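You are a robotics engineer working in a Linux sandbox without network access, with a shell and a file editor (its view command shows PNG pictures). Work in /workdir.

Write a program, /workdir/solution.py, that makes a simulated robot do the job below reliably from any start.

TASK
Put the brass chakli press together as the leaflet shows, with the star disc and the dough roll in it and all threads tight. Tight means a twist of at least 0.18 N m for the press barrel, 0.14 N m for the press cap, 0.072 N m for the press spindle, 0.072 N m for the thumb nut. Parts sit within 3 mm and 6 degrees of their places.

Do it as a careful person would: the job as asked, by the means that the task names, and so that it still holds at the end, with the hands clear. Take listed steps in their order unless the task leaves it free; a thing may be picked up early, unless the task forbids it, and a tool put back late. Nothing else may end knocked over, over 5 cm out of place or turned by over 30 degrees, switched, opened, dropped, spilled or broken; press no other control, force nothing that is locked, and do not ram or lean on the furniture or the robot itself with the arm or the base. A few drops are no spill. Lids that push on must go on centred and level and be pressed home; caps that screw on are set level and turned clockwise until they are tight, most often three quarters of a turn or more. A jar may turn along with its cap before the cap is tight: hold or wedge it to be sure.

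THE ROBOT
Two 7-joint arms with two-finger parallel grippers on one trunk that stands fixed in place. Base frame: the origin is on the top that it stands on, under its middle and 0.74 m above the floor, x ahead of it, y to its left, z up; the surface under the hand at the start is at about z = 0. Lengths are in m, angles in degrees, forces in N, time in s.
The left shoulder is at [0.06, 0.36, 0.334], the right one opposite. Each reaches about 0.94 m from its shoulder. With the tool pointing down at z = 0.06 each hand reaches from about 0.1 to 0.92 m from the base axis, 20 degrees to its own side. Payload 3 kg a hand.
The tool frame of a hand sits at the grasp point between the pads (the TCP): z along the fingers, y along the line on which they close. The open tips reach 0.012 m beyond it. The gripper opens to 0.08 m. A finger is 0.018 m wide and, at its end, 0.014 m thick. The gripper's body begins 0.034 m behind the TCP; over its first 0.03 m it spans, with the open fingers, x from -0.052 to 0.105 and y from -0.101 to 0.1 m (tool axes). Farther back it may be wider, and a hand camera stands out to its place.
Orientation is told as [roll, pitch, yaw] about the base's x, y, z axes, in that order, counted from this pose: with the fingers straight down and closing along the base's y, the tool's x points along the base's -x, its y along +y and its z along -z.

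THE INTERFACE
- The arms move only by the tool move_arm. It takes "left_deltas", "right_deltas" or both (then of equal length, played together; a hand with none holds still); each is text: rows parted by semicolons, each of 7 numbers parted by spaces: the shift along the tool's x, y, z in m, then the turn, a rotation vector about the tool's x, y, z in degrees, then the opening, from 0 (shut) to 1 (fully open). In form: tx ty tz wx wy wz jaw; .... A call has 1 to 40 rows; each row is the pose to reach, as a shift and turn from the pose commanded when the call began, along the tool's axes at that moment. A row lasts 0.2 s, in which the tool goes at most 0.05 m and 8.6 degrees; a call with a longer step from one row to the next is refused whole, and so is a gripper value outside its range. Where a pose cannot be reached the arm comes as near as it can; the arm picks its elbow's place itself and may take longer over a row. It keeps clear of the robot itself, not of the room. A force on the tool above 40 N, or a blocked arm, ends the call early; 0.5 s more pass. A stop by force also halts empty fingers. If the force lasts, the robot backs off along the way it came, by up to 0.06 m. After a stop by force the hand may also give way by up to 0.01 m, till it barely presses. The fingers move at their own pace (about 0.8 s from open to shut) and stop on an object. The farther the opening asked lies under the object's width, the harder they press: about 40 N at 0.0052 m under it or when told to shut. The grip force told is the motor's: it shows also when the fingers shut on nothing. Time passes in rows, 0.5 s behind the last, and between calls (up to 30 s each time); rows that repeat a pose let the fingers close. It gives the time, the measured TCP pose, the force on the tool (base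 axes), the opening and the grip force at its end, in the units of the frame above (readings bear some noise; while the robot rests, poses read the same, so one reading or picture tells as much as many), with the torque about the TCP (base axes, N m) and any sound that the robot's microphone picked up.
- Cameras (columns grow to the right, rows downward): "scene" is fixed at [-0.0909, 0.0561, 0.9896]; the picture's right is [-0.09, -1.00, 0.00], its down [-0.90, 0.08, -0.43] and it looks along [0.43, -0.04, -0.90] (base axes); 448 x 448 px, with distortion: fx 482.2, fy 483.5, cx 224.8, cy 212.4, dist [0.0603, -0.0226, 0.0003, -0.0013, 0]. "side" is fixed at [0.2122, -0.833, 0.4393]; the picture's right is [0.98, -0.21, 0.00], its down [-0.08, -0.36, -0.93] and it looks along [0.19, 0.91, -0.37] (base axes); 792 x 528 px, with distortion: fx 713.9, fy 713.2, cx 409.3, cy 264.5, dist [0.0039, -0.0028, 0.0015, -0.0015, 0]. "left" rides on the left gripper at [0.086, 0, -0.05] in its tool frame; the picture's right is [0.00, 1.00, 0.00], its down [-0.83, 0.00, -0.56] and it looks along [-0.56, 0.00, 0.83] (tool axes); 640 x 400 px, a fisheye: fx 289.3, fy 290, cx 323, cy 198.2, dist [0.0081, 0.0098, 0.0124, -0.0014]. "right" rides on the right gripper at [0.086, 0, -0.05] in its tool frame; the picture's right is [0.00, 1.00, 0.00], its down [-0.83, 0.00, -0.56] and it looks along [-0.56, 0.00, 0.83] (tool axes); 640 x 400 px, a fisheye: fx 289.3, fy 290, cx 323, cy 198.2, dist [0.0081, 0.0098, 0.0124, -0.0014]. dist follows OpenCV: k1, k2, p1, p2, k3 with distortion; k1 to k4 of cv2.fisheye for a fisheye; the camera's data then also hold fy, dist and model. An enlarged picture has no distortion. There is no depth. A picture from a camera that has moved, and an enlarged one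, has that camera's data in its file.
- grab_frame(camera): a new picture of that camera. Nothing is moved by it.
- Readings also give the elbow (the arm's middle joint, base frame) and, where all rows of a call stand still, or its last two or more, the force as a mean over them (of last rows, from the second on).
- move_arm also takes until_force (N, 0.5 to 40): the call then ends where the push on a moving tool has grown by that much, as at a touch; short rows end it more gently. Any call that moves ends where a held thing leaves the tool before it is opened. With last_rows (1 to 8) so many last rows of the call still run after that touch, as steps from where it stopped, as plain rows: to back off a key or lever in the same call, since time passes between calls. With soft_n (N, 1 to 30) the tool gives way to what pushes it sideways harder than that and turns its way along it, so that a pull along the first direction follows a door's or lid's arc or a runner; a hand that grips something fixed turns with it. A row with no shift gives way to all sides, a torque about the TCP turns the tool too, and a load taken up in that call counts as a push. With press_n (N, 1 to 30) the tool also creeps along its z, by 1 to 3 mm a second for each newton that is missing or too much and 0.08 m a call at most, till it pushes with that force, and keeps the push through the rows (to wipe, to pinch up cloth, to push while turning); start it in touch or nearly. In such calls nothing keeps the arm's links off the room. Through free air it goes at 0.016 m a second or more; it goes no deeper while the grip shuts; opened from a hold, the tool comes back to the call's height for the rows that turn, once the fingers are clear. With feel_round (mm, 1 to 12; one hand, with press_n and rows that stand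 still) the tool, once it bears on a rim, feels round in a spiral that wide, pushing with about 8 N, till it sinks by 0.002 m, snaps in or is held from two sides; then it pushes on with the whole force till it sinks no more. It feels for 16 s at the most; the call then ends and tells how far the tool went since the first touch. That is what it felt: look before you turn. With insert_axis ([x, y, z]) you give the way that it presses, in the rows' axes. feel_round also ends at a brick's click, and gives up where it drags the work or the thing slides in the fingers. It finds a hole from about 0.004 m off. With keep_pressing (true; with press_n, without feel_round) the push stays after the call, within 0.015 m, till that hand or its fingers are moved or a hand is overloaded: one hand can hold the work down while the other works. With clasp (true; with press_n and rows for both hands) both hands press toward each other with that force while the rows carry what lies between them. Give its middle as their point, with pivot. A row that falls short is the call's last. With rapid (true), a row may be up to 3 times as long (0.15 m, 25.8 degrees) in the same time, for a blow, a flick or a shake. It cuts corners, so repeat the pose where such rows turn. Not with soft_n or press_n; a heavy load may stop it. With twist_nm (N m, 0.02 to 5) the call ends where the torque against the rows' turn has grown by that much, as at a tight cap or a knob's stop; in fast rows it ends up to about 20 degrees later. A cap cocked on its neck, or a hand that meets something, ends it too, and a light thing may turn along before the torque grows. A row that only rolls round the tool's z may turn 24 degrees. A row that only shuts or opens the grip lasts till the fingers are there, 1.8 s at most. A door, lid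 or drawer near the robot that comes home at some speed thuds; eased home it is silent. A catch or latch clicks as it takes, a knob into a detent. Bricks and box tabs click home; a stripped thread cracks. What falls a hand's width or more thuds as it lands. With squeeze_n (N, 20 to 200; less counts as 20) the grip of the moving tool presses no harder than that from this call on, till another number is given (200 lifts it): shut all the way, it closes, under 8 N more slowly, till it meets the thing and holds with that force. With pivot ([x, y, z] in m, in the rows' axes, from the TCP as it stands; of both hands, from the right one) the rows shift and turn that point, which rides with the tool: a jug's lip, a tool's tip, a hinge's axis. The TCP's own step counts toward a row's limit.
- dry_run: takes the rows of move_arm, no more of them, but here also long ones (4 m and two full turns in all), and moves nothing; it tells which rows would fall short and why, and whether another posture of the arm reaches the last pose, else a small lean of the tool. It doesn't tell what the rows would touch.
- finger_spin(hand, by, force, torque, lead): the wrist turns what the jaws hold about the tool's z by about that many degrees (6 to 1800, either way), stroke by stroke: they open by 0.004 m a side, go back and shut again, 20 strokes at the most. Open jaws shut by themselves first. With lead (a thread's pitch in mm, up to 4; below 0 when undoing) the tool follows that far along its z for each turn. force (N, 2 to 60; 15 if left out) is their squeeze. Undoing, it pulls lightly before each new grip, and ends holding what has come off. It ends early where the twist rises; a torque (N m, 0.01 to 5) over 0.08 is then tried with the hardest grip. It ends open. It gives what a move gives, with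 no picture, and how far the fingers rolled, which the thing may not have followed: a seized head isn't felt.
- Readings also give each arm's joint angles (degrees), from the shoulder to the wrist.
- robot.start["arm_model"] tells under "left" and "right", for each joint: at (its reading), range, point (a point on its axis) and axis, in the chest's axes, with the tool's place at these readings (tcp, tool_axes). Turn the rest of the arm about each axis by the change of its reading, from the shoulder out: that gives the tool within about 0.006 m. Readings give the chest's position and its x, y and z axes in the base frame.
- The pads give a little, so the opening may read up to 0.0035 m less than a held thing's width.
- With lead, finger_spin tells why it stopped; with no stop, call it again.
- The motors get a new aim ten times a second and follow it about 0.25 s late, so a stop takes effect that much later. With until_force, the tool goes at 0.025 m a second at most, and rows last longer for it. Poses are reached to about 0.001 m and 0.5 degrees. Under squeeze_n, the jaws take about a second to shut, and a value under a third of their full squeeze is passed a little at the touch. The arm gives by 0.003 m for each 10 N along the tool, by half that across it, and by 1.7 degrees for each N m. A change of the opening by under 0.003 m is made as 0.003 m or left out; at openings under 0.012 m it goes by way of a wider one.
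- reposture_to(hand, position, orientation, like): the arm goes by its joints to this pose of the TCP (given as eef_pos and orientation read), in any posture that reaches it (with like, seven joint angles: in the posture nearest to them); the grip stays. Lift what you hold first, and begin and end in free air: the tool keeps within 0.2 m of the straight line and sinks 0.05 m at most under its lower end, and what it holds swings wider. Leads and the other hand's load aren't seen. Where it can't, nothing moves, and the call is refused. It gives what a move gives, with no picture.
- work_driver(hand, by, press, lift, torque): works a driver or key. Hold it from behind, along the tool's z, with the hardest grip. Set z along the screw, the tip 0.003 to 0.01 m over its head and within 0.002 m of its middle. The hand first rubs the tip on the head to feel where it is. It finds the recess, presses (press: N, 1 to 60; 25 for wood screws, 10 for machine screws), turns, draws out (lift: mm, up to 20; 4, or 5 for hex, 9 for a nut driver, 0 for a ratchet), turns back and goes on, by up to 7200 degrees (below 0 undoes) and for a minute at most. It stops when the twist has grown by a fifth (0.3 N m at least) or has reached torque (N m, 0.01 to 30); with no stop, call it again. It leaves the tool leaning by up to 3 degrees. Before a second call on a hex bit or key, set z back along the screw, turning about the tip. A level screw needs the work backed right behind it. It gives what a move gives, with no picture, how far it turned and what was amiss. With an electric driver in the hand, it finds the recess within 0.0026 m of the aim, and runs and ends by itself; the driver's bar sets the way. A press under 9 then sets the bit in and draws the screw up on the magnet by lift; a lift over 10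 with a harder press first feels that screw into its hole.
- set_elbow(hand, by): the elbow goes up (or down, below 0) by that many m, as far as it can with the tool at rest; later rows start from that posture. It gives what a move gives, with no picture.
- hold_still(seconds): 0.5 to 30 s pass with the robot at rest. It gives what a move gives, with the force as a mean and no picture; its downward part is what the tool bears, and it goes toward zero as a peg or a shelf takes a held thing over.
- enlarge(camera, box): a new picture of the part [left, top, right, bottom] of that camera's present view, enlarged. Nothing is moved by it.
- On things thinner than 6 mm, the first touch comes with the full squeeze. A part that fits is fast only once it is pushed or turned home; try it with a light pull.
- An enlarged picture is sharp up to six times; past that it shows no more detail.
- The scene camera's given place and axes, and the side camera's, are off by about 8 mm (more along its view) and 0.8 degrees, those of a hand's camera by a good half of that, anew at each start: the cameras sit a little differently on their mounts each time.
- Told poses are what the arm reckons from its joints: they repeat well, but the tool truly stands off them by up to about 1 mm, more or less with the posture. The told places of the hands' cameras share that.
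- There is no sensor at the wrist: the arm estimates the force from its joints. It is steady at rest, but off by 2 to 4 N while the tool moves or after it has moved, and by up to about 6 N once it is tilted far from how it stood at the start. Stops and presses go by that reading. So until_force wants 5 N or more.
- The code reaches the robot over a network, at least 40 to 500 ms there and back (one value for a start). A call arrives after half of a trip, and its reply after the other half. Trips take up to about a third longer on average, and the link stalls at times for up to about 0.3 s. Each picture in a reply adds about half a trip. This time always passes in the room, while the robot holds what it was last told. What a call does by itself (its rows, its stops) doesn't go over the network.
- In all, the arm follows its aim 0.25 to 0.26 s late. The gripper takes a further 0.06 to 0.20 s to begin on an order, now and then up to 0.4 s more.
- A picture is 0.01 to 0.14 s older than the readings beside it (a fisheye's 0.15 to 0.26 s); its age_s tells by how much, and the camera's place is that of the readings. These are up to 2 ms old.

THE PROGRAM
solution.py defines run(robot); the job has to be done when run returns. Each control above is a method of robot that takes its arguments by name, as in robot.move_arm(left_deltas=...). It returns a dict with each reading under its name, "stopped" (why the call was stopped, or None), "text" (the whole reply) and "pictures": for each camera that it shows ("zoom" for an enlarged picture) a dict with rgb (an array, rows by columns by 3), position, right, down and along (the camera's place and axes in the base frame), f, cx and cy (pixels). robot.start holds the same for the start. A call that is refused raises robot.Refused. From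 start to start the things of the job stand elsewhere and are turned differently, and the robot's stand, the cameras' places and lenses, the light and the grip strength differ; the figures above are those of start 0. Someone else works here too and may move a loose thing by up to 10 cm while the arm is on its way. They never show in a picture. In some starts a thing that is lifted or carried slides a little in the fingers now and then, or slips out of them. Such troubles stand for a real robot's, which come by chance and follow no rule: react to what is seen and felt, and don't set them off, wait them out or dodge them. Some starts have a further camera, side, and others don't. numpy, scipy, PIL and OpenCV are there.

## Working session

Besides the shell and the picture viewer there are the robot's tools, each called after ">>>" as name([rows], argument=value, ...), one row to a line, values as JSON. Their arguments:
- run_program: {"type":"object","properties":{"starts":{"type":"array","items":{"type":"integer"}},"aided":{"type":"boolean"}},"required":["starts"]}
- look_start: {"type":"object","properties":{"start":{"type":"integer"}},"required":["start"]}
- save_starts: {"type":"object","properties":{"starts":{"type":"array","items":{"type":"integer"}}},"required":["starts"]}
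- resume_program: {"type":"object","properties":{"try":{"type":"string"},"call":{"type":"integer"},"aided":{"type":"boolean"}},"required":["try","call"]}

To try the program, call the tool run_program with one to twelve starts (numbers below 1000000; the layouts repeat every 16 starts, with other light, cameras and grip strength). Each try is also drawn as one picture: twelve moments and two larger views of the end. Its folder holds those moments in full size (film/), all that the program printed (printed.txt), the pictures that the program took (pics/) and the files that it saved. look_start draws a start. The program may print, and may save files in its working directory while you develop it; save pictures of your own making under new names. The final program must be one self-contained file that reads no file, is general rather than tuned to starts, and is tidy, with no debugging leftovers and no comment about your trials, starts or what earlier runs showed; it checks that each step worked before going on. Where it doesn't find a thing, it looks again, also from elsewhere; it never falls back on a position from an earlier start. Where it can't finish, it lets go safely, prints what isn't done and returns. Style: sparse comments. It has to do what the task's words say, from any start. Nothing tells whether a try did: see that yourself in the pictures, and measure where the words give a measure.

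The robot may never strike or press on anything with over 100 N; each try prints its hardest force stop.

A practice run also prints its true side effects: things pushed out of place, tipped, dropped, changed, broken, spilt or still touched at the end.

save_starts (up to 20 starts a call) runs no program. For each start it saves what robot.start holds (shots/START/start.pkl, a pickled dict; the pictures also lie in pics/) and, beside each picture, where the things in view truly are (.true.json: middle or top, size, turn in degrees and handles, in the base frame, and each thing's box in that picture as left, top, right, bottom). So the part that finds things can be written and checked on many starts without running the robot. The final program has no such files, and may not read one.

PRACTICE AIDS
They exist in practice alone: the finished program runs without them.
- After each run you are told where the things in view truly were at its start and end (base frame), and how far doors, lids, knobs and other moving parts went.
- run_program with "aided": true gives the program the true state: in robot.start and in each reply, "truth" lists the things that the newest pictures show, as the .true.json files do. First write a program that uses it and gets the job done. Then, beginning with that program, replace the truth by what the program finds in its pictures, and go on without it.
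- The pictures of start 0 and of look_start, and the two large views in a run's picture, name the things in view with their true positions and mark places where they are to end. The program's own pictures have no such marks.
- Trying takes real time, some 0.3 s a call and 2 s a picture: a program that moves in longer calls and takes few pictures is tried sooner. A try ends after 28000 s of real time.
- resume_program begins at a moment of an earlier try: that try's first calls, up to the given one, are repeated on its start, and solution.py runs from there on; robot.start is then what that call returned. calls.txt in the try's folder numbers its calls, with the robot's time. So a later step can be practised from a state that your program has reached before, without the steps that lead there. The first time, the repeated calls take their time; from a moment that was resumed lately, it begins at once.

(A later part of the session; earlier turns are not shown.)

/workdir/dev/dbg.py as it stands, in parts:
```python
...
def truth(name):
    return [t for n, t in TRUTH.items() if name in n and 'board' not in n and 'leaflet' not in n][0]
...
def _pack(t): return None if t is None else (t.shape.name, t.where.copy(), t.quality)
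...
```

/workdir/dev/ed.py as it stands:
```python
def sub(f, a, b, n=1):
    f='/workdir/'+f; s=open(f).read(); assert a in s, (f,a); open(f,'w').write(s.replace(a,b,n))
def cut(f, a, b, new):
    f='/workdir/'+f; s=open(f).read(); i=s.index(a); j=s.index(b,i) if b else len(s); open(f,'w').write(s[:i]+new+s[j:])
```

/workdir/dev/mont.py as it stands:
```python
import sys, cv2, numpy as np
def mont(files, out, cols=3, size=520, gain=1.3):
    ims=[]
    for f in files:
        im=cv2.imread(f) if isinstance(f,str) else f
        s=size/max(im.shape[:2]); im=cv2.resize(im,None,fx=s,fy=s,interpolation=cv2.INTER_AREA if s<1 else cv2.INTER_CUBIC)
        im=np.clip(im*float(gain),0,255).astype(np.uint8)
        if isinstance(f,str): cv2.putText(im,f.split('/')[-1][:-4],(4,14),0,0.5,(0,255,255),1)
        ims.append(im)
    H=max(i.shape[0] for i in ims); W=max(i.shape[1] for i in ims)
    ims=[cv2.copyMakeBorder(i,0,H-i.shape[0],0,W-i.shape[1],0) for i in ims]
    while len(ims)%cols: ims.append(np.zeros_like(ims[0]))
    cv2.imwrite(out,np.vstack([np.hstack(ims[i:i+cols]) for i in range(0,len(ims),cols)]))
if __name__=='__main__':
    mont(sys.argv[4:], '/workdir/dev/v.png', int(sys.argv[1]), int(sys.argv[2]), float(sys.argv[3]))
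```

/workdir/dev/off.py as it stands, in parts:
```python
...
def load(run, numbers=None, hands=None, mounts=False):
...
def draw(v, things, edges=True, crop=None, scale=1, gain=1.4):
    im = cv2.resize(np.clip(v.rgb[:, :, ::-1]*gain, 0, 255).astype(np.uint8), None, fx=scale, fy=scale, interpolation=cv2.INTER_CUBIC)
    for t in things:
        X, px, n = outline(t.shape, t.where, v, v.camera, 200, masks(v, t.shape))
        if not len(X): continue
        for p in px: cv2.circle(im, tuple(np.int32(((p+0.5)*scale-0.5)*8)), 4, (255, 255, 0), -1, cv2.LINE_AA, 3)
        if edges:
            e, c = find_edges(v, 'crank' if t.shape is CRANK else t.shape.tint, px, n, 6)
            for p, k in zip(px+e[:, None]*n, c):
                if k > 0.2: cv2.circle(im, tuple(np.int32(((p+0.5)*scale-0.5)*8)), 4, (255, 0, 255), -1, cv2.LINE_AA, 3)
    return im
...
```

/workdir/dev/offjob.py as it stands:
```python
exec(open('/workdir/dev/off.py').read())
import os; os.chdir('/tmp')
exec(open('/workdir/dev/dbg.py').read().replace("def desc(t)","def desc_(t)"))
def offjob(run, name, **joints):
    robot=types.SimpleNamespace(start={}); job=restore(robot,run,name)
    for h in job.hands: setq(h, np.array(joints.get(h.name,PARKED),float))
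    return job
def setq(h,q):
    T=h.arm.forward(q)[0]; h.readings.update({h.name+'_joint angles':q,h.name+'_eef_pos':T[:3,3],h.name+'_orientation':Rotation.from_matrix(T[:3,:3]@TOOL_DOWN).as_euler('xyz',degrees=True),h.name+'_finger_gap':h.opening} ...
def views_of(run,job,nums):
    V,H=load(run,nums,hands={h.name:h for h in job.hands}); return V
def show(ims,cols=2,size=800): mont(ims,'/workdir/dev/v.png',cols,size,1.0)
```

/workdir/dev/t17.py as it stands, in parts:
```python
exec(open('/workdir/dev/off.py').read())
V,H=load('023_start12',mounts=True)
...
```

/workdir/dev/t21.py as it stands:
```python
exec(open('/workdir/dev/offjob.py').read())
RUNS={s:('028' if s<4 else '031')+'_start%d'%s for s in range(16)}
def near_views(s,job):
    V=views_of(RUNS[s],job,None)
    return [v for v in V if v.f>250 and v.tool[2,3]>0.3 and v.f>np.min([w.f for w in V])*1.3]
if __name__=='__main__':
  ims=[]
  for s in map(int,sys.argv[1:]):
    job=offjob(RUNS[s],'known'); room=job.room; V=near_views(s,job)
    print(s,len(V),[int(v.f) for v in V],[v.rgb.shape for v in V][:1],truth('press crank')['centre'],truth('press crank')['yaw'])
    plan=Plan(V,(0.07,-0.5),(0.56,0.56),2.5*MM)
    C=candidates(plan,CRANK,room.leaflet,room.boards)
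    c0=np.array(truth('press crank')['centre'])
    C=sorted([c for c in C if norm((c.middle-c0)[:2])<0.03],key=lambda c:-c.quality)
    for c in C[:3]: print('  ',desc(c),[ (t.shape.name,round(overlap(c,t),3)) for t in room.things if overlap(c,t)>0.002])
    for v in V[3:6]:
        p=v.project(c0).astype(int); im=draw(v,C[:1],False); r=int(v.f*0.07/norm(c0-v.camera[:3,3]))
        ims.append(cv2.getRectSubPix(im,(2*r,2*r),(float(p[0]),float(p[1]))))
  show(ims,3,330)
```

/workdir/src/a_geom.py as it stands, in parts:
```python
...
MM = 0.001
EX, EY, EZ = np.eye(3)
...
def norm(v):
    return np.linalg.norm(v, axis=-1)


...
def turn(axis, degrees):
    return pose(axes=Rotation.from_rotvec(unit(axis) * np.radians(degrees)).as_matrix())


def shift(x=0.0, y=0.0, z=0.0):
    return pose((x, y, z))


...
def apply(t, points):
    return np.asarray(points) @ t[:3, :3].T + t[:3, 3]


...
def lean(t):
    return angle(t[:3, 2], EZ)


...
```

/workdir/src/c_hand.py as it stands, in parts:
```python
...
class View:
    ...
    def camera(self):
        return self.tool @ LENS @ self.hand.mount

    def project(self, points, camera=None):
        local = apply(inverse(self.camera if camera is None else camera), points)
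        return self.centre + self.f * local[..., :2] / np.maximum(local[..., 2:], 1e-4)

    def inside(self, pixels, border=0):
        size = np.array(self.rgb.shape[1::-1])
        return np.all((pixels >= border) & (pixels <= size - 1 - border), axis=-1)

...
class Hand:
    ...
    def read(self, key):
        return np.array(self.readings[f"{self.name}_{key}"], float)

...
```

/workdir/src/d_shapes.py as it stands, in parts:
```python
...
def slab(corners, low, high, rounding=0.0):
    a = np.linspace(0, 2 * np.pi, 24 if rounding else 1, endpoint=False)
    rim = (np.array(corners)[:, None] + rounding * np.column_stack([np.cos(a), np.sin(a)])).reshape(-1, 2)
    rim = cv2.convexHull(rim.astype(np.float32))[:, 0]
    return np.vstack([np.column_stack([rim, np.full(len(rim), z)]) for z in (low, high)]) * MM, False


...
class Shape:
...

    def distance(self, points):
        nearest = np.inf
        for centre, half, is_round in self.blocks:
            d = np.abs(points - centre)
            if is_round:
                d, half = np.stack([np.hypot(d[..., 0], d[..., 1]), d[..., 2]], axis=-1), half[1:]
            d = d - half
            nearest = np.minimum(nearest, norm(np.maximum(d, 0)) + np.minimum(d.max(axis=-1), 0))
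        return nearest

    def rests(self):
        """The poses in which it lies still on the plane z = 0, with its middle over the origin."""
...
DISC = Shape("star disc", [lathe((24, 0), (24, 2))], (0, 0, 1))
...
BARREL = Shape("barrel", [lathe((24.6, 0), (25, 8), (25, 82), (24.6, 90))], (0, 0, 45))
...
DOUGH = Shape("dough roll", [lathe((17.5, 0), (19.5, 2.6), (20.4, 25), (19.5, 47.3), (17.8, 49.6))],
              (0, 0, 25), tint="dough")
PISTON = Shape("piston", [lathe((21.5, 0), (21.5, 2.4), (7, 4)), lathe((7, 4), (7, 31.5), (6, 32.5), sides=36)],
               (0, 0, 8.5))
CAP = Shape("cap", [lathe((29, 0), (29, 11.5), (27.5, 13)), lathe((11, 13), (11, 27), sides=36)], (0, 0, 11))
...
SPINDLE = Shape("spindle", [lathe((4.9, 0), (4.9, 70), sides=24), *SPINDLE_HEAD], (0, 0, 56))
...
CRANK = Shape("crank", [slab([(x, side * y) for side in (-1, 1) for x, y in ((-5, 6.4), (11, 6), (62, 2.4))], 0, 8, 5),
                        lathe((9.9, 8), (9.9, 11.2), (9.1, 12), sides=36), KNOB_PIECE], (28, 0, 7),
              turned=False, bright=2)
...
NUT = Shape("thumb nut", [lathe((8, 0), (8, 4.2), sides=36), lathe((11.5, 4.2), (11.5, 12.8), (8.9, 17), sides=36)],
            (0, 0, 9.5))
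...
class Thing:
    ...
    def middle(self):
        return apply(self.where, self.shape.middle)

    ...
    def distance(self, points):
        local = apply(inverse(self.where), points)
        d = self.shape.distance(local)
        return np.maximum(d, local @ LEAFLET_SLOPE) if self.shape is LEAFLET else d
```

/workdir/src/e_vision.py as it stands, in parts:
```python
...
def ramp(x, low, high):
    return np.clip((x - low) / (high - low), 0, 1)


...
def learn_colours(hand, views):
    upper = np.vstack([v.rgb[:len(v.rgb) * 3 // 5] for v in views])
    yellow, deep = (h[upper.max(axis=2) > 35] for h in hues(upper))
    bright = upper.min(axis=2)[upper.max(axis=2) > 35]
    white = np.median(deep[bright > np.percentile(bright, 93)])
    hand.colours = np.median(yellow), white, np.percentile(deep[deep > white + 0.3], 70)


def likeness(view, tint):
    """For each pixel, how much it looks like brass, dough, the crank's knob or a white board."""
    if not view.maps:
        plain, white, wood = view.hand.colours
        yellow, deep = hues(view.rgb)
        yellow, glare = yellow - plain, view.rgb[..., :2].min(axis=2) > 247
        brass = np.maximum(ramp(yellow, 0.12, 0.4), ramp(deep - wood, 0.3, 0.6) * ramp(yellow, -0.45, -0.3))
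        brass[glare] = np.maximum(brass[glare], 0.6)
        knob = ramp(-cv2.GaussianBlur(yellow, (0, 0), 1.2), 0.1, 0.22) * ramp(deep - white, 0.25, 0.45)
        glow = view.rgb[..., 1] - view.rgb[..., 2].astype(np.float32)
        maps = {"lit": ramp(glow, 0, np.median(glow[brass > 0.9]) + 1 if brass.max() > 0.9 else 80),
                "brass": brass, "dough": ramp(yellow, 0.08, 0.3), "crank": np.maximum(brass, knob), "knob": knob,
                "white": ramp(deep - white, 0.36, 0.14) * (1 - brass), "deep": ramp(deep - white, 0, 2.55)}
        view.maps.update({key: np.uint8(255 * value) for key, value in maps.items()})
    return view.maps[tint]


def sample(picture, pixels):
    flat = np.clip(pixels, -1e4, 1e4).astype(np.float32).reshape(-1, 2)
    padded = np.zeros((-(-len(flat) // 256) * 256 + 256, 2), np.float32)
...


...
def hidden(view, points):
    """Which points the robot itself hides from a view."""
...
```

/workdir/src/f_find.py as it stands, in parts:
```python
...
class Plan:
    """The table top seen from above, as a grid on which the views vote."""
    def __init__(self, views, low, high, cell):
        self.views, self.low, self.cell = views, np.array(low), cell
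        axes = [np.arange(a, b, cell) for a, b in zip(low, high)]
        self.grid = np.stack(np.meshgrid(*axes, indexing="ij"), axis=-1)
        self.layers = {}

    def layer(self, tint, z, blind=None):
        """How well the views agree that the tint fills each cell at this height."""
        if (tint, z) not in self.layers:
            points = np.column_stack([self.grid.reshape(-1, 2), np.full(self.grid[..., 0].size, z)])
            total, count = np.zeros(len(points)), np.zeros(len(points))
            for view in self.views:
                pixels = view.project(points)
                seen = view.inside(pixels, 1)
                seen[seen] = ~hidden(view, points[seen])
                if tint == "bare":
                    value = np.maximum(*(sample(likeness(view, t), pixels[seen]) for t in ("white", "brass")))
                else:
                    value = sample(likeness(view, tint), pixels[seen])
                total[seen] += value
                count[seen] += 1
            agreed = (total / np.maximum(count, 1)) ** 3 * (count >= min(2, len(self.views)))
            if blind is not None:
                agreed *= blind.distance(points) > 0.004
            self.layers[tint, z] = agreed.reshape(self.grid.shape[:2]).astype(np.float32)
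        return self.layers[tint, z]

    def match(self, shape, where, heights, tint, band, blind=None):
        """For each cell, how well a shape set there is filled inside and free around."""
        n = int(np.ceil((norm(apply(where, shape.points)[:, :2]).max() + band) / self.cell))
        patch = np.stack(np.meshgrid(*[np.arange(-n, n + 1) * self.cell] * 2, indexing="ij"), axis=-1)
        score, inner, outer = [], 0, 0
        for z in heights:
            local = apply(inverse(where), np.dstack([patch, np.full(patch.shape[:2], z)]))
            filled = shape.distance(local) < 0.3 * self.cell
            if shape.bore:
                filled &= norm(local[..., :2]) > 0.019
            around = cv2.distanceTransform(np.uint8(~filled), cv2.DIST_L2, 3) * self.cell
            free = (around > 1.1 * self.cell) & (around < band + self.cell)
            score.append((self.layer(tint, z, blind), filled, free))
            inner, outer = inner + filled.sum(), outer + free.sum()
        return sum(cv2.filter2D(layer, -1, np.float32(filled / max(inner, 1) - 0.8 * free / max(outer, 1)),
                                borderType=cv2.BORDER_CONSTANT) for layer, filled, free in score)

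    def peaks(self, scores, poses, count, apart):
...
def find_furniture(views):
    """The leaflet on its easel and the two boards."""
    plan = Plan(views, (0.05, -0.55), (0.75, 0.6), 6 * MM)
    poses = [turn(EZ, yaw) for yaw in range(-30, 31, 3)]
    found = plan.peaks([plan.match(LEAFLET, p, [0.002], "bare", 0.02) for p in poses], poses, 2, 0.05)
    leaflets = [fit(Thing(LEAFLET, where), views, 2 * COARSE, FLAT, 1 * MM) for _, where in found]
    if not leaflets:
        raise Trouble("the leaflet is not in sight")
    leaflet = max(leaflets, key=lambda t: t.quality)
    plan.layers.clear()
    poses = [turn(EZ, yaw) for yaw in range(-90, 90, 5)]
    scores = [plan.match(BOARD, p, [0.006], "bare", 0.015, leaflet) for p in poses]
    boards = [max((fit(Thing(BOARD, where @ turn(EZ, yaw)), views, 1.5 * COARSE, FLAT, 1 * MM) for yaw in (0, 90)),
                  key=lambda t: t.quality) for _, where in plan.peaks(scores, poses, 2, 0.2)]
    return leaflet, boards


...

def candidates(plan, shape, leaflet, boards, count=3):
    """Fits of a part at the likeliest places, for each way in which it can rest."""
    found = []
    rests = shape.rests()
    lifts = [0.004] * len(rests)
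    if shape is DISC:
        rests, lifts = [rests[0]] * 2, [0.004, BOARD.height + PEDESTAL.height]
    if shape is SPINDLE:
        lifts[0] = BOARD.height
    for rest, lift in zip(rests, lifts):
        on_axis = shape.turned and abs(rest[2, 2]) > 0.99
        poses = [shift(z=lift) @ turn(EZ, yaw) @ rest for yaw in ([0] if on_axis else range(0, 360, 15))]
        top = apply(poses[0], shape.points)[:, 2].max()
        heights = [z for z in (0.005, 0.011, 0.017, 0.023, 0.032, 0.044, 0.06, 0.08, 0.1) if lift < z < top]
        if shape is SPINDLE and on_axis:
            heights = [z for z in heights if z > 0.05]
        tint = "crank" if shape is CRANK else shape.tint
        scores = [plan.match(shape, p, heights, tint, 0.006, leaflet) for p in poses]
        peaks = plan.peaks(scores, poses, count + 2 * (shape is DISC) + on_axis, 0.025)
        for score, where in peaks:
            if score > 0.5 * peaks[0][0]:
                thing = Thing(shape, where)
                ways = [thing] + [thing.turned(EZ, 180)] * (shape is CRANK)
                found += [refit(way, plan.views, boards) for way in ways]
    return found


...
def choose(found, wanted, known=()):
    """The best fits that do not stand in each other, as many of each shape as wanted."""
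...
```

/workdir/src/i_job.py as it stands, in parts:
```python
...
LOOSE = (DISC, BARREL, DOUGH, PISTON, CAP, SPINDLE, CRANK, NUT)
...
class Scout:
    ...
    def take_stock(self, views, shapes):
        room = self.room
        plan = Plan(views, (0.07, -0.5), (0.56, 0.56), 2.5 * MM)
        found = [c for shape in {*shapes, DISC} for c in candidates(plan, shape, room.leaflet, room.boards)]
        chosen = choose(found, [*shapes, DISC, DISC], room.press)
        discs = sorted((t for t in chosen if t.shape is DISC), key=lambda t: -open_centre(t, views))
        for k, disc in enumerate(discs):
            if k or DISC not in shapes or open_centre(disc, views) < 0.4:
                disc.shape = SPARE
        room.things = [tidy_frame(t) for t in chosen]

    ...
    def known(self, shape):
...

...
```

View /workdir/dev/v.png

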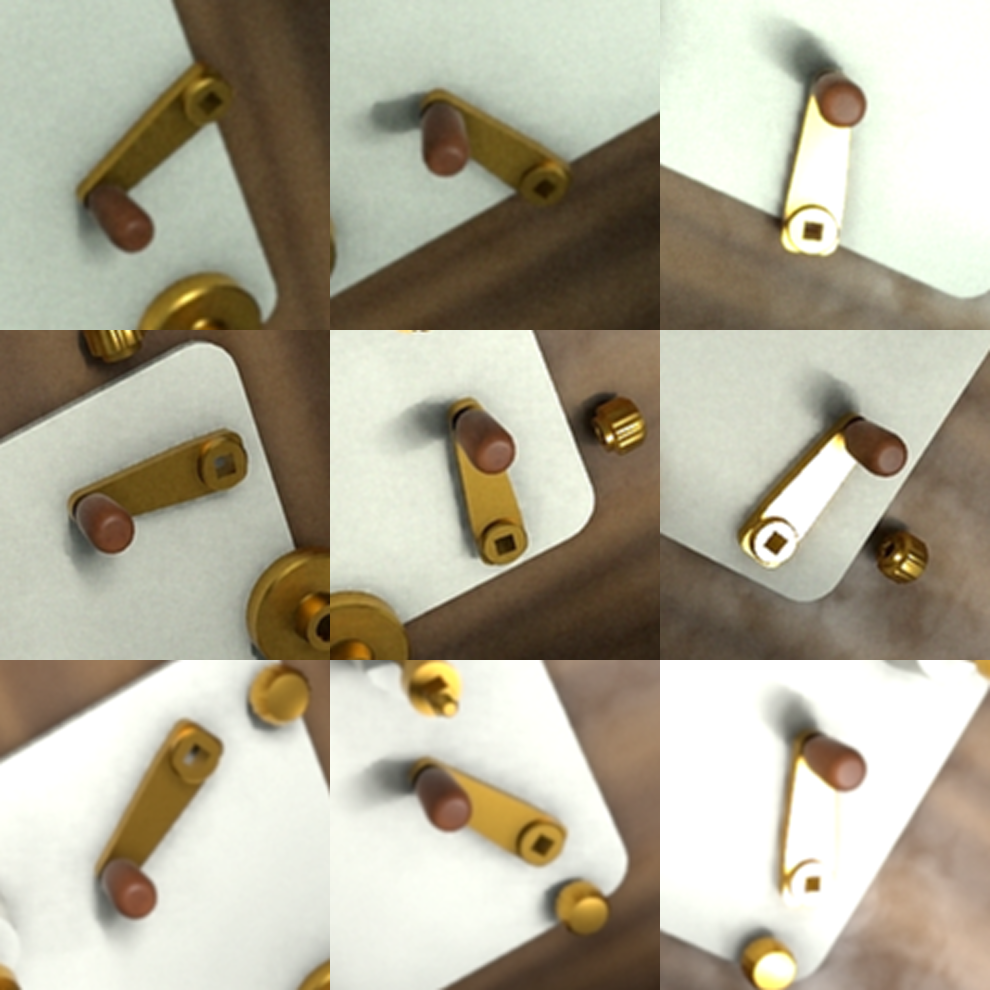

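```bash
cd /workdir && cat > dev/t22.py <<'EOF'
exec(open('/workdir/dev/t21.py').read().split("if __name__")[0])
for s in map(int,sys.argv[1:]):
    job=offjob(RUNS[s],'known'); room=job.room; V=near_views(s,job)
    plan=Plan(V,(0.07,-0.5),(0.56,0.56),2.5*MM); c0=np.array(truth('press crank')['centre'])
    for rest in CRANK.rests():
        poses=[shift(z=0.004)@turn(EZ,y)@rest for y in range(0,360,15)]
        top=apply(poses[0],CRANK.points)[:,2].max()
        hs=[z for z in (0.005, 0.011, 0.017, 0.023, 0.032, 0.044, 0.06, 0.08, 0.1) if 0.004<z<top]
        sc=[plan.match(CRANK,p,hs,'crank',0.006,room.leaflet) for p in poses]
        print(s,round(lean(rest)),[(round(a,2),int(1000*norm((apply(w,CRANK.middle)-c0)[:2]))) for a,w in plan.peaks(sc,poses,8,0.025)])
show([np.uint8(255*np.dstack([plan.layer('crank',z)]*3)) for z in (0.005,0.011,0.017,0.032)],2,500)
EOF
python3 dev/t22.py 1 3 7 | sed 's/np.float32//g'
```

```text
1 0 [((0.51), 166), ((0.37), 140), ((0.36), 554), ((0.35), 193), ((0.33), 2), ((0.33), 124), ((0.32), 408), ((0.32), 189)]
1 90 [((0.44), 162), ((0.43), 142), ((0.39), 196), ((0.39), 170), ((0.37), 463), ((0.37), 425), ((0.37), 492), ((0.37), 378)]
1 180 [((0.5), 169), ((0.41), 143), ((0.36), 502), ((0.35), 191), ((0.34), 251), ((0.34), 451), ((0.34), 198), ((0.32), 150)]
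1 90 [((0.47), 166), ((0.39), 444), ((0.38), 199), ((0.37), 141), ((0.37), 381), ((0.37), 481), ((0.36), 169), ((0.36), 489)]
3 0 [((0.49), 187), ((0.38), 199), ((0.38), 531), ((0.33), 559), ((0.32), 537), ((0.31), 460), ((0.3), 453), ((0.29), 582)]
3 90 [((0.49), 197), ((0.4), 184), ((0.39), 214), ((0.38), 529), ((0.37), 493), ((0.37), 203), ((0.37), 542), ((0.36), 503)]
3 180 [((0.49), 191), ((0.36), 190), ((0.35), 513), ((0.34), 215), ((0.33), 452), ((0.32), 203), ((0.32), 484), ((0.32), 445)]
3 90 [((0.54), 200), ((0.42), 184), ((0.4), 530), ((0.39), 496), ((0.37), 176), ((0.36), 428), ((0.35), 540), ((0.35), 529)]
7 0 [((0.49), 138), ((0.45), 162), ((0.4), 152), ((0.4), 527), ((0.39), 158), ((0.35), 152), ((0.34), 163), ((0.33), 513)]
7 90 [((0.5), 138), ((0.47), 164), ((0.45), 157), ((0.43), 148), ((0.42), 146), ((0.39), 128), ((0.38), 177), ((0.37), 125)]
7 180 [((0.52), 147), ((0.4), 128), ((0.39), 143), ((0.38), 165), ((0.34), 144), ((0.34), 39), ((0.33), 171), ((0.33), 502)]
7 90 [((0.51), 161), ((0.48), 138), ((0.42), 166), ((0.41), 145), ((0.41), 481), ((0.4), 136), ((0.4), 125), ((0.39), 162)]
```

```bash
cd /workdir && python3 - <<'EOF'
exec(open('/workdir/dev/ed.py').read())
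sub('src/f_find.py','''        self.layers = {}

    def layer(self, tint, z, blind=None):
''','''        self.layers, self.explained = {}, []

    def layer(self, tint, z):
''')
sub('src/f_find.py','''            if blind is not None:
                agreed *= blind.distance(points) > 0.004
            self.layers[tint, z] = agreed.reshape(self.grid.shape[:2]).astype(np.float32)
        return self.layers[tint, z]

    def match(self, shape, where, heights, tint, band, blind=None):
''','''            self.layers[tint, z] = agreed.reshape(self.grid.shape[:2]).astype(np.float32)
            self.wipe(self.layers[tint, z], z, self.explained)
        return self.layers[tint, z]

    def wipe(self, layer, z, things):
        for thing in things:
            near = (norm(self.grid - thing.middle[:2]) < thing.shape.reach + 0.01) & (layer > 0)
            layer[near] *= thing.distance(np.column_stack([self.grid[near], np.full(near.sum(), z)])) > 0.004

    def explain(self, things):
        """Takes known things out of the plan, so that smaller ones stand out."""
        things = [t for t in things if t not in self.explained]
        self.explained += things
        for (_, z), layer in self.layers.items():
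            self.wipe(layer, z, things)

    def match(self, shape, where, heights, tint, band):
''')
sub('src/f_find.py','self.layer(tint, z, blind)','self.layer(tint, z)')
sub('src/f_find.py','    plan.layers.clear()\n','    plan.explain([leaflet])\n')
sub('src/f_find.py','"bare", 0.015, leaflet)','"bare", 0.015)')
sub('src/f_find.py','def candidates(plan, shape, leaflet, boards, count=3):','def candidates(plan, shape, boards, count=3):')
sub('src/f_find.py','tint, 0.006, leaflet)','tint, 0.006)')
sub('src/i_job.py','''        found = [c for shape in {*shapes, DISC} for c in candidates(plan, shape, room.leaflet, room.boards)]
        chosen = choose(found, [*shapes, DISC, DISC], room.press)
''','''        plan.explain([room.leaflet, *room.press])
        found, chosen, wanted = [], [], [*shapes, DISC, DISC]
        for sought in (LOOSE[:-2], [CRANK], [NUT], LOOSE):
            for shape in sought:
                if wanted.count(shape) > sum(t.shape is shape and t.quality > 0.6 for t in chosen):
                    found += candidates(plan, shape, room.boards)
            chosen = choose(found, wanted, room.press)
            plan.explain([t for t in chosen if t.quality > 0.6])
            for view in views:
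                view.others = [t for t in chosen if t.quality > 0.6]
''')
EOF
cat > dev/stock.py <<'EOF'
exec(open('/workdir/dev/t21.py').read().split("if __name__")[0])
for s in map(int,sys.argv[1:]):
    job=offjob(RUNS[s],'known'); room=job.room; V=near_views(s,job); t0=time.process_time()
    job.take_stock(V,LOOSE); out=[]
    for shape,key in ((DISC,'star'),(BARREL,'barrel'),(DOUGH,'dough'),(PISTON,'piston'),(CAP,'cap'),(SPINDLE,'spindle'),(CRANK,'press crank'),(NUT,'nut')):
        t=truth(key)
        try: k=job.known(shape); d='%d°,q%.1f,%dmm'%(lean(k.where),k.quality,1000*norm((k.middle-t['centre'])[:2]))
        except Trouble: d='NONE'
        if shape in (CRANK,NUT) or d=='NONE' or k.quality<0.6 or norm((k.middle-t['centre'])[:2])>0.002: out.append('%s[t%d|%s]'%(key[-5:],t['tilt'],d))
    print(s,'%.0fs'%(time.process_time()-t0),len(room.things),' '.join(out),flush=True)
    d=pickle.load(open('/workdir/runs/%s/state_known.pkl'%RUNS[s],'rb')); d['lists']['things']=[_pack(t) for t in room.things]
    pickle.dump(d,open('/workdir/runs/%s/state_known.pkl'%RUNS[s],'wb'))
EOF
cat > dev/par.sh <<'EOF'
#!/bin/bash
# par.sh script : runs it on all 16 layouts on two cores
cd /workdir; export OMP_NUM_THREADS=1 OPENBLAS_NUM_THREADS=1
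python3 $1 0 1 2 3 4 5 6 7 > /tmp/pa1.txt 2>&1 & python3 $1 8 9 10 11 12 13 14 15 > /tmp/pa2.txt 2>&1; wait; cat /tmp/pa1.txt /tmp/pa2.txt
EOF
chmod +x dev/par.sh; dev/par.sh dev/stock.py
```

```text
0 15s 10 crank[t0|3°,q0.7,1mm] nut[t0|36°,q0.9,0mm]
1 13s 10 crank[t0|4°,q0.7,2mm] nut[t0|164°,q0.8,0mm]
2 12s 10 crank[t11|9°,q0.7,2mm] nut[t0|40°,q0.8,0mm]
3 15s 9 indle[t0|0°,q0.6,0mm] crank[t0|NONE] nut[t90|89°,q0.8,0mm]
4 13s 10 indle[t0|0°,q0.6,1mm] crank[t0|1°,q0.8,1mm] nut[t90|101°,q0.7,1mm]
5 13s 10 iston[t22|21°,q0.9,2mm] crank[t0|5°,q0.6,2mm] nut[t90|89°,q0.8,1mm]
6 14s 10 indle[t0|0°,q0.6,1mm] crank[t0|9°,q0.7,0mm] nut[t0|94°,q0.8,1mm]
7 16s 9 crank[t0|NONE] nut[t0|86°,q0.8,0mm]
8 15s 10 crank[t88|82°,q0.8,13mm] nut[t0|173°,q0.9,0mm]
9 13s 10 crank[t88|87°,q0.7,15mm] nut[t90|89°,q0.9,1mm]
10 12s 10 crank[t0|4°,q0.6,2mm] nut[t0|5°,q0.9,0mm]
11 15s 9 iston[t23|21°,q0.9,2mm] indle[t0|0°,q0.5,0mm] crank[t0|NONE] nut[t0|93°,q0.9,0mm]
12 13s 10 crank[t0|1°,q0.7,1mm] nut[t0|6°,q0.9,1mm]
13 14s 10 crank[t0|3°,q0.6,2mm] nut[t0|15°,q0.8,0mm]
14 14s 10 indle[t0|0°,q0.6,0mm] crank[t0|1°,q0.8,2mm] nut[t0|12°,q0.8,0mm]
15 16s 10 crank[t0|9°,q0.5,0mm] nut[t0|12°,q0.9,0mm]
```

```bash
cd /workdir && cat > dev/t22.py <<'EOF'
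exec(open('/workdir/dev/t21.py').read().split("if __name__")[0])
ims=[]
for s in map(int,sys.argv[1:]):
    job=offjob(RUNS[s],'known'); room=job.room; V=near_views(s,job)
    plan=Plan(V,(0.07,-0.5),(0.56,0.56),2.5*MM); c0=np.array(truth('press crank')['centre'])
    plan.explain([room.leaflet,*room.press,*[t for t in room.things if t.shape is not NUT]])
    for rest in CRANK.rests()[:1]:
        poses=[shift(z=0.004)@turn(EZ,y)@rest for y in range(0,360,15)]
        top=apply(poses[0],CRANK.points)[:,2].max()
        hs=[z for z in (0.005, 0.011, 0.017, 0.023, 0.032, 0.044, 0.06, 0.08, 0.1) if 0.004<z<top]
        sc=[plan.match(CRANK,p,hs,'crank',0.006) for p in poses]
        print(s,round(lean(rest)),[(round(float(a),2),int(1000*norm((apply(w,CRANK.middle)-c0)[:2]))) for a,w in plan.peaks(sc,poses,5,0.025)])
    ims+=[np.uint8(255*np.dstack([plan.layer('crank',z)[:,:200]]*3)) for z in (0.011,0.032)]+[np.dstack([likeness(V[4],'crank')]*3),np.dstack([likeness(V[5],'crank')]*3)]
show(ims,4,350)
EOF
python3 dev/t22.py 3 7 11
```

```text
3 0 [(0.3, 460), (0.3, 454), (0.28, 598), (0.27, 595), (0.26, 528)]
7 0 [(0.33, 36), (0.29, 446), (0.29, 441), (0.26, 579), (0.26, 1)]
11 0 [(0.29, 17), (0.28, 452), (0.27, 592), (0.27, 454), (0.25, 585)]
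```

View /workdir/dev/v.png

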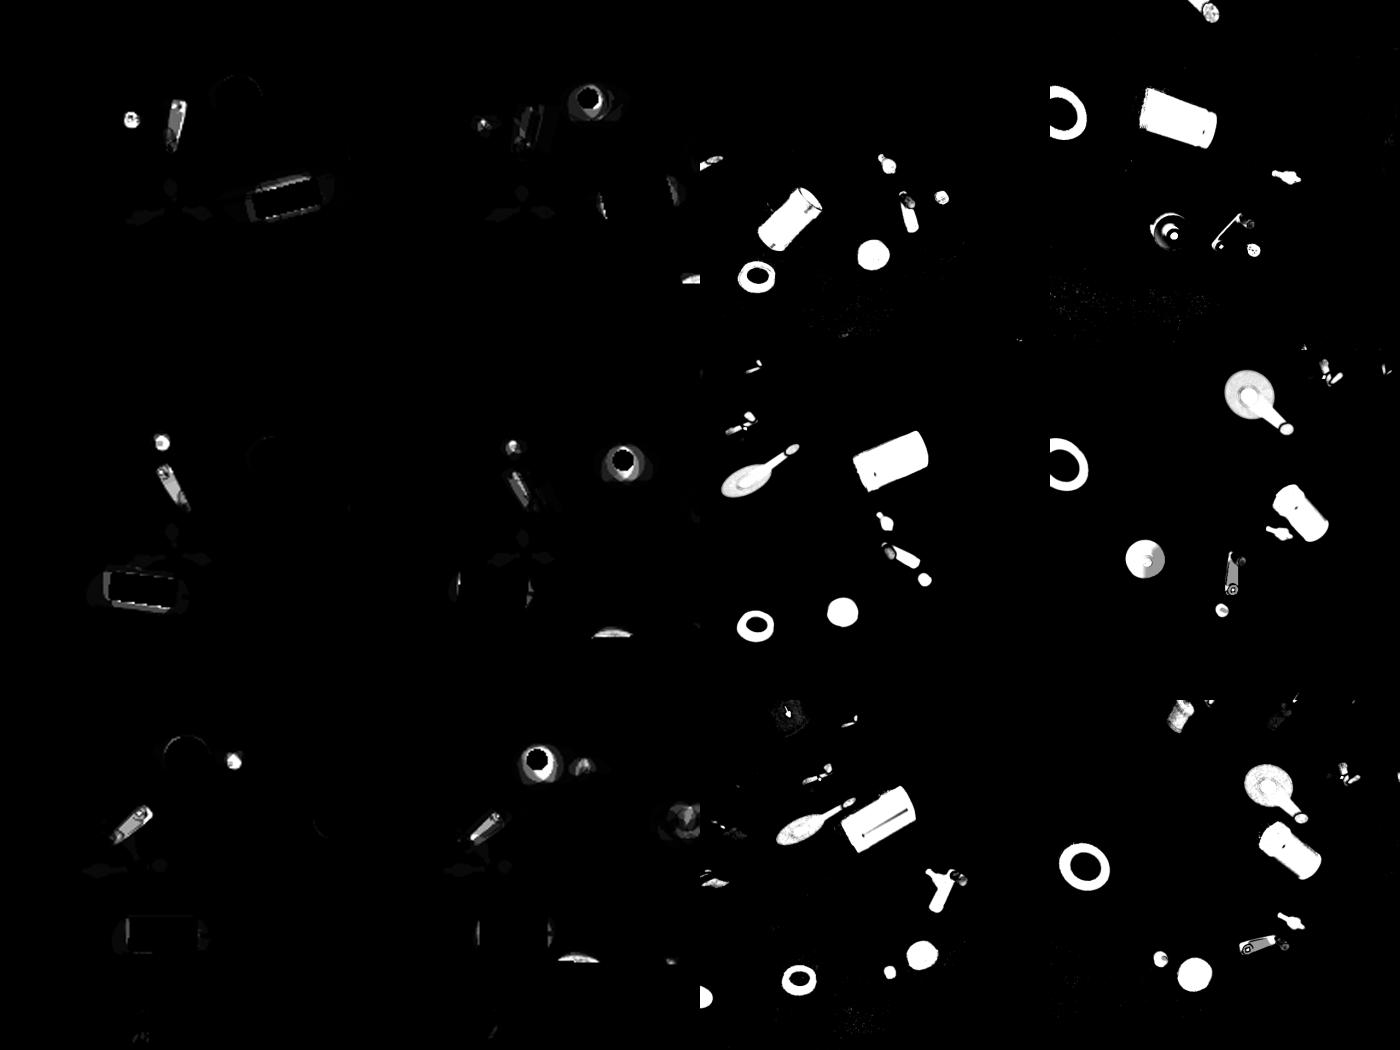

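```bash
cd /workdir && cat > dev/t23.py <<'EOF'
exec(open('/workdir/dev/t21.py').read().split("if __name__")[0])
for s in range(16):
    job=offjob(RUNS[s],'known'); room=job.room; V=near_views(s,job); c0=np.array(truth('press crank')['centre']); c0[2]=0.016
    b=room.boards[0].middle if room.boards[0].middle[1]<0 else room.boards[1].middle
    v=V[5]; p=v.project(c0).astype(int)
    print(s,'crank',v.rgb[p[1],p[0]] if v.inside(p) else None,'max',v.rgb.reshape(-1,3).max(0),'p99',np.percentile(v.rgb.reshape(-1,3),99,axis=0),'p90',np.percentile(v.rgb.reshape(-1,3),90,axis=0))
EOF
python3 dev/t23.py
```

```text
0 crank [255 208  87] max [255 255 251] p99 [173. 174. 160.] p90 [155. 154. 142.]
1 crank [252 252 189] max [255 255 255] p99 [191. 201. 184.] p90 [178. 189. 173.]
2 crank [104  80  25] max [255 246 191] p99 [173. 174. 158.] p90 [158. 160. 144.]
3 crank [220 218 219] max [255 247 225] p99 [169. 164. 148.] p90 [141. 143. 132.]
4 crank [243 193  79] max [255 255 187] p99 [194. 194. 175.] p90 [170. 171. 155.]
5 crank [255 255 200] max [255 255 230] p99 [246. 205. 157.] p90 [151. 157. 141.]
6 crank [131 111  48] max [255 253 186] p99 [163. 173. 175.] p90 [148. 157. 158.]
7 crank [255 255 255] max [255 255 255] p99 [250. 225. 201.] p90 [195. 197. 187.]
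8 crank [74 59 45] max [255 255 191] p99 [186. 187. 177.] p90 [160. 159. 150.]
9 crank [91 75 55] max [255 240 224] p99 [210. 182. 143.] p90 [135. 137. 126.]
10 crank [255 255 254] max [255 255 255] p99 [223. 215. 195.] p90 [177. 179. 166.]
11 crank [252 252 225] max [255 255 255] p99 [196. 192. 174.] p90 [171. 167. 152.]
12 crank [148 116  43] max [255 255 255] p99 [188. 192. 176.] p90 [159. 162. 150.]
13 crank [214 169  70] max [255 255 241] p99 [208. 182. 167.] p90 [163. 164. 151.]
14 crank [253 253 184] max [255 255 255] p99 [227. 231. 208.] p90 [189. 193. 176.]
15 crank [255 254 216] max [255 255 255] p99 [255. 255. 241.] p90 [246. 242. 220.]
```

```bash
cd /workdir && python3 - <<'EOF'
exec(open('/workdir/dev/ed.py').read())
cut('src/f_find.py','        self.layers, self.explained = {}, []','    def match(','''        self.layers, self.sights = {}, {}
        self.unexplained = [np.full(view.rgb.shape[:2], 255, np.uint8) for view in views]

    def sight(self, z):
        """For each view, the cells that it sees at this height and their pixels."""
        if z not in self.sights:
            points = np.column_stack([self.grid.reshape(-1, 2), np.full(self.grid[..., 0].size, z)])
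            self.sights[z] = []
            for view in self.views:
                pixels = view.project(points)
                seen = view.inside(pixels, 1)
                seen[seen] = ~hidden(view, points[seen])
                self.sights[z].append((seen, pixels[seen]))
        return self.sights[z]

    def layer(self, tint, z):
        """How well the views agree that the tint fills each cell at this height."""
        if (tint, z) not in self.layers:
            total, count = np.zeros((2, self.grid[..., 0].size))
            for view, unexplained, (seen, pixels) in zip(self.views, self.unexplained, self.sight(z)):
                weight = sample(unexplained, pixels)
                total[seen] += weight * sample(likeness(view, tint), pixels)
                count[seen] += weight
            agreed = (total / np.maximum(count, 1)) ** 3 * (count > min(2, len(self.views)) - 0.5)
            self.layers[tint, z] = agreed.reshape(self.grid.shape[:2]).astype(np.float32)
        return self.layers[tint, z]

    def explain(self, things):
        """Takes known things out of the views, so that smaller ones stand out."""
        self.layers.clear()
        for view, unexplained in zip(self.views, self.unexplained):
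            for piece in (apply(thing.where, piece) for thing in things for piece in thing.shape.pieces):
                if np.all((piece - view.camera[:3, 3]) @ view.camera[:3, 2] > 0.02):
                    corners = cv2.convexHull(np.int32(np.round(view.project(piece))))
                    cv2.fillConvexPoly(unexplained, corners, 0)
                    cv2.polylines(unexplained, [corners], True, 0, 4)

''')
sub('src/f_find.py','''            filled = shape.distance(local) < 0.3 * self.cell
''','''            filled = shape.distance(local, shape.bright) < 0.3 * self.cell
''')
sub('src/d_shapes.py','''    def distance(self, points):
        nearest = np.inf
        for centre, half, is_round in self.blocks:''','''    def distance(self, points, pieces=None):
        nearest = np.inf
        for centre, half, is_round in self.blocks[:pieces]:''')
sub('src/f_find.py','''        top = apply(poses[0], shape.points)[:, 2].max()
''','''        top = apply(poses[0], np.vstack(shape.pieces[:shape.bright]))[:, 2].max()
''')
sub('src/f_find.py','''        tint = "crank" if shape is CRANK else shape.tint
        scores = [plan.match(shape, p, heights, tint, 0.006) for p in poses]
''','''        scores = [plan.match(shape, p, heights, shape.tint, 0.006) for p in poses]
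''')
sub('src/e_vision.py','''    hand.colours = np.median(yellow), white, np.percentile(deep[deep > white + 0.3], 70)
''','''    glaring = min(247, 1.4 * np.percentile(upper[..., 1], 95))
    hand.colours = np.median(yellow), white, np.percentile(deep[deep > white + 0.3], 70), glaring
''')
sub('src/e_vision.py','plain, white, wood = view.hand.colours','plain, white, wood, glaring = view.hand.colours')
sub('src/e_vision.py','min(axis=2) > 247','min(axis=2) > glaring')
sub('src/e_vision.py','''        maps = {"lit": ramp(glow, 0, np.median(glow[brass > 0.9]) + 1 if brass.max() > 0.9 else 80),
                "brass": brass, "dough": ramp(yellow, 0.08, 0.3), "crank": np.maximum(brass, knob), "knob": knob,
                "white": ramp(deep - white, 0.36, 0.14) * (1 - brass), "deep": ramp(deep - white, 0, 2.55)}
''','''        pale = ramp(deep - white, 0.36, 0.14) * (1 - brass)
        maps = {"lit": ramp(glow, 0, np.median(glow[brass > 0.9]) + 1 if brass.max() > 0.9 else 80),
                "brass": brass, "dough": ramp(yellow, 0.08, 0.3), "knob": knob, "white": pale,
                "bare": np.maximum(pale, brass)}
''')
sub('dev/off.py',"'crank' if t.shape is CRANK else t.shape.tint","t.shape.tint")
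sub('dev/stock.py','t0=time.process_time()','t0=time.process_time(); learn_colours(job.hands[0],V[:3]); learn_colours(job.hands[1],V[3:]); print([int(h.colours[3]) for h in job.hands],end=" ")')
sub('dev/stock.py',"d['lists']['things']=","[hd.update(colours=h.colours) for hd,h in zip(d['hands'],job.hands)]; d['lists']['things']=")
EOF
grep -n '"deep"' src/*.py; dev/par.sh dev/stock.py
```

```text
[163, 239] 0 10s 10 crank[t0|3°,q0.7,1mm] nut[t0|169°,q0.9,0mm]
[211, 247] 1 10s 10 crank[t0|3°,q0.7,3mm] nut[t0|164°,q0.8,0mm]
[201, 247] 2 9s 10 crank[t11|9°,q0.7,2mm] nut[t0|40°,q0.8,0mm]
[186, 214] 3 9s 10 indle[t0|0°,q0.6,0mm] crank[t0|5°,q0.7,2mm] nut[t90|89°,q0.8,0mm]
[193, 247] 4 9s 10 indle[t0|0°,q0.6,1mm] crank[t0|1°,q0.8,1mm] nut[t90|101°,q0.7,1mm]
[186, 225] 5 9s 10 iston[t22|21°,q0.9,2mm] crank[t0|7°,q0.6,2mm] nut[t90|89°,q0.8,1mm]
[210, 225] 6 10s 10 indle[t0|0°,q0.6,1mm] crank[t0|9°,q0.7,1mm] nut[t0|94°,q0.8,1mm]
[208, 247] 7 12s 10 crank[t0|1°,q0.6,2mm] nut[t0|86°,q0.8,0mm]
[156, 242] 8 10s 10 crank[t88|82°,q0.8,13mm] nut[t0|173°,q0.9,0mm]
[176, 205] 9 9s 10 crank[t88|87°,q0.7,15mm] nut[t90|89°,q0.9,1mm]
[183, 247] 10 9s 10 crank[t0|4°,q0.6,2mm] nut[t0|6°,q0.9,0mm]
[189, 240] 11 12s 10 iston[t23|21°,q0.9,2mm] indle[t0|0°,q0.5,0mm] crank[t0|0°,q0.6,2mm] nut[t0|93°,q0.9,0mm]
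[190, 239] 12 9s 10 crank[t0|1°,q0.7,1mm] nut[t0|8°,q0.9,1mm]
[194, 233] 13 9s 10 crank[t0|3°,q0.6,2mm] nut[t0|164°,q0.8,0mm]
[189, 247] 14 9s 10 indle[t0|0°,q0.6,0mm] crank[t0|1°,q0.8,2mm] nut[t0|12°,q0.8,0mm]
[190, 247] 15 12s 10 crank[t0|9°,q0.6,2mm] nut[t0|12°,q0.9,0mm]
```

```bash
cd /workdir && cat > dev/t23.py <<'EOF'
exec(open('/workdir/dev/t21.py').read().split("if __name__")[0])
for s in range(16):
    job=offjob(RUNS[s],'known'); room=job.room; V=near_views(s,job); out=[]
    for vs in (V[:3],V[3:]):
        upper = np.vstack([v.rgb[:len(v.rgb) * 3 // 5] for v in vs])
        vals=[]
        for v in vs:
            b=[b for b in room.boards if b.middle[1]*v.hand.side>0][0]
            P=apply(b.where,[(x,y,0.008) for x in np.linspace(-0.09,0.09,15) for y in np.linspace(-0.09,0.09,15)]); px=v.project(P); ok=v.inside(px)&~hidden(v,P)
            vals+=list(255*sample(v.rgb,px[ok])[:,:2].min(1))
        out.append('%s board %s'%(np.percentile(upper[...,:2].min(2),(95,98,99)).astype(int),np.percentile(vals,(50,95)).astype(int)))
    print(s,' | '.join(out))
EOF
python3 dev/t23.py
```

```text
0 [115 119 126] board [103 121] | [170 179 188] board [152 185]
1 [146 162 166] board [105 139] | [179 184 187] board [141 185]
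2 [136 145 150] board [119 152] | [175 183 187] board [165 184]
3 [132 140 143] board [116 145] | [150 165 169] board [140 166]
4 [138 152 156] board [123 158] | [182 187 190] board [170 189]
5 [128 135 138] board [115 136] | [154 159 162] board [143 164]
6 [140 161 164] board [119 143] | [150 156 159] board [129 158]
7 [138 146 149] board [130 149] | [193 200 203] board [172 205]
8 [111 117 122] board [ 99 120] | [172 179 182] board [160 183]
9 [126 131 134] board [114 134] | [144 160 166] board [137 165]
10 [130 134 136] board [127 142] | [198 207 212] board [189 208]
11 [134 142 146] board [131 151] | [172 183 187] board [161 190]
12 [136 145 148] board [119 152] | [167 174 178] board [153 182]
13 [139 143 145] board [122 144] | [166 170 173] board [157 174]
14 [135 151 154] board [129 152] | [210 214 217] board [202 220]
15 [132 143 148] board [119 149] | [246 253 255] board [230 254]
```

```bash
cd /workdir && python3 - <<'EOF'
exec(open('/workdir/dev/ed.py').read())
sub('src/e_vision.py','''    glaring = min(247, 1.4 * np.percentile(upper[..., 1], 95))
    hand.colours = np.median(yellow), white, np.percentile(deep[deep > white + 0.3], 70), glaring
''','''    hand.colours = np.median(yellow), white, np.percentile(deep[deep > white + 0.3], 70)
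''')
sub('src/e_vision.py','plain, white, wood, glaring = view.hand.colours','plain, white, wood = view.hand.colours')
sub('src/e_vision.py','''        yellow, glare = yellow - plain, view.rgb[..., :2].min(axis=2) > glaring
''','''        yellow, light = yellow - plain, view.rgb[..., :2].min(axis=2)
        glare = light > np.clip(1.3 * np.percentile(light, 95), 205, 247)
''')
sub('dev/stock.py','; print([int(h.colours[3]) for h in job.hands],end=" ")','')
EOF
dev/par.sh dev/stock.py
```

```text
0 9s 10 crank[t0|3°,q0.7,1mm] nut[t0|163°,q0.9,0mm]
1 10s 10 crank[t0|4°,q0.7,2mm] nut[t0|164°,q0.8,0mm]
2 10s 10 crank[t11|9°,q0.7,2mm] nut[t0|138°,q0.8,0mm]
3 10s 10 indle[t0|0°,q0.6,0mm] crank[t0|5°,q0.7,2mm] nut[t90|89°,q0.8,0mm]
4 10s 10 indle[t0|0°,q0.6,1mm] crank[t0|1°,q0.8,1mm] nut[t90|101°,q0.7,1mm]
5 12s 10 iston[t22|21°,q0.9,2mm] crank[t0|7°,q0.6,2mm] nut[t90|89°,q0.8,1mm]
6 11s 10 indle[t0|0°,q0.6,1mm] crank[t0|9°,q0.7,1mm] nut[t0|94°,q0.8,1mm]
7 13s 10 crank[t0|1°,q0.6,2mm] nut[t0|86°,q0.8,0mm]
8 9s 10 crank[t88|82°,q0.8,13mm] nut[t0|173°,q0.9,0mm]
9 10s 10 crank[t88|87°,q0.7,15mm] nut[t90|89°,q0.9,1mm]
10 10s 10 crank[t0|4°,q0.6,2mm] nut[t0|5°,q0.9,0mm]
11 13s 10 iston[t23|21°,q0.9,2mm] indle[t0|0°,q0.5,0mm] crank[t0|0°,q0.6,2mm] nut[t0|93°,q0.9,0mm]
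12 9s 10 crank[t0|1°,q0.7,1mm] nut[t0|169°,q0.9,1mm]
13 11s 10 crank[t0|3°,q0.6,2mm] nut[t0|161°,q0.8,0mm]
14 10s 10 indle[t0|0°,q0.6,0mm] crank[t0|1°,q0.8,2mm] nut[t0|12°,q0.8,0mm]
15 13s 10 crank[t0|9°,q0.6,2mm] nut[t0|12°,q0.9,0mm]
```

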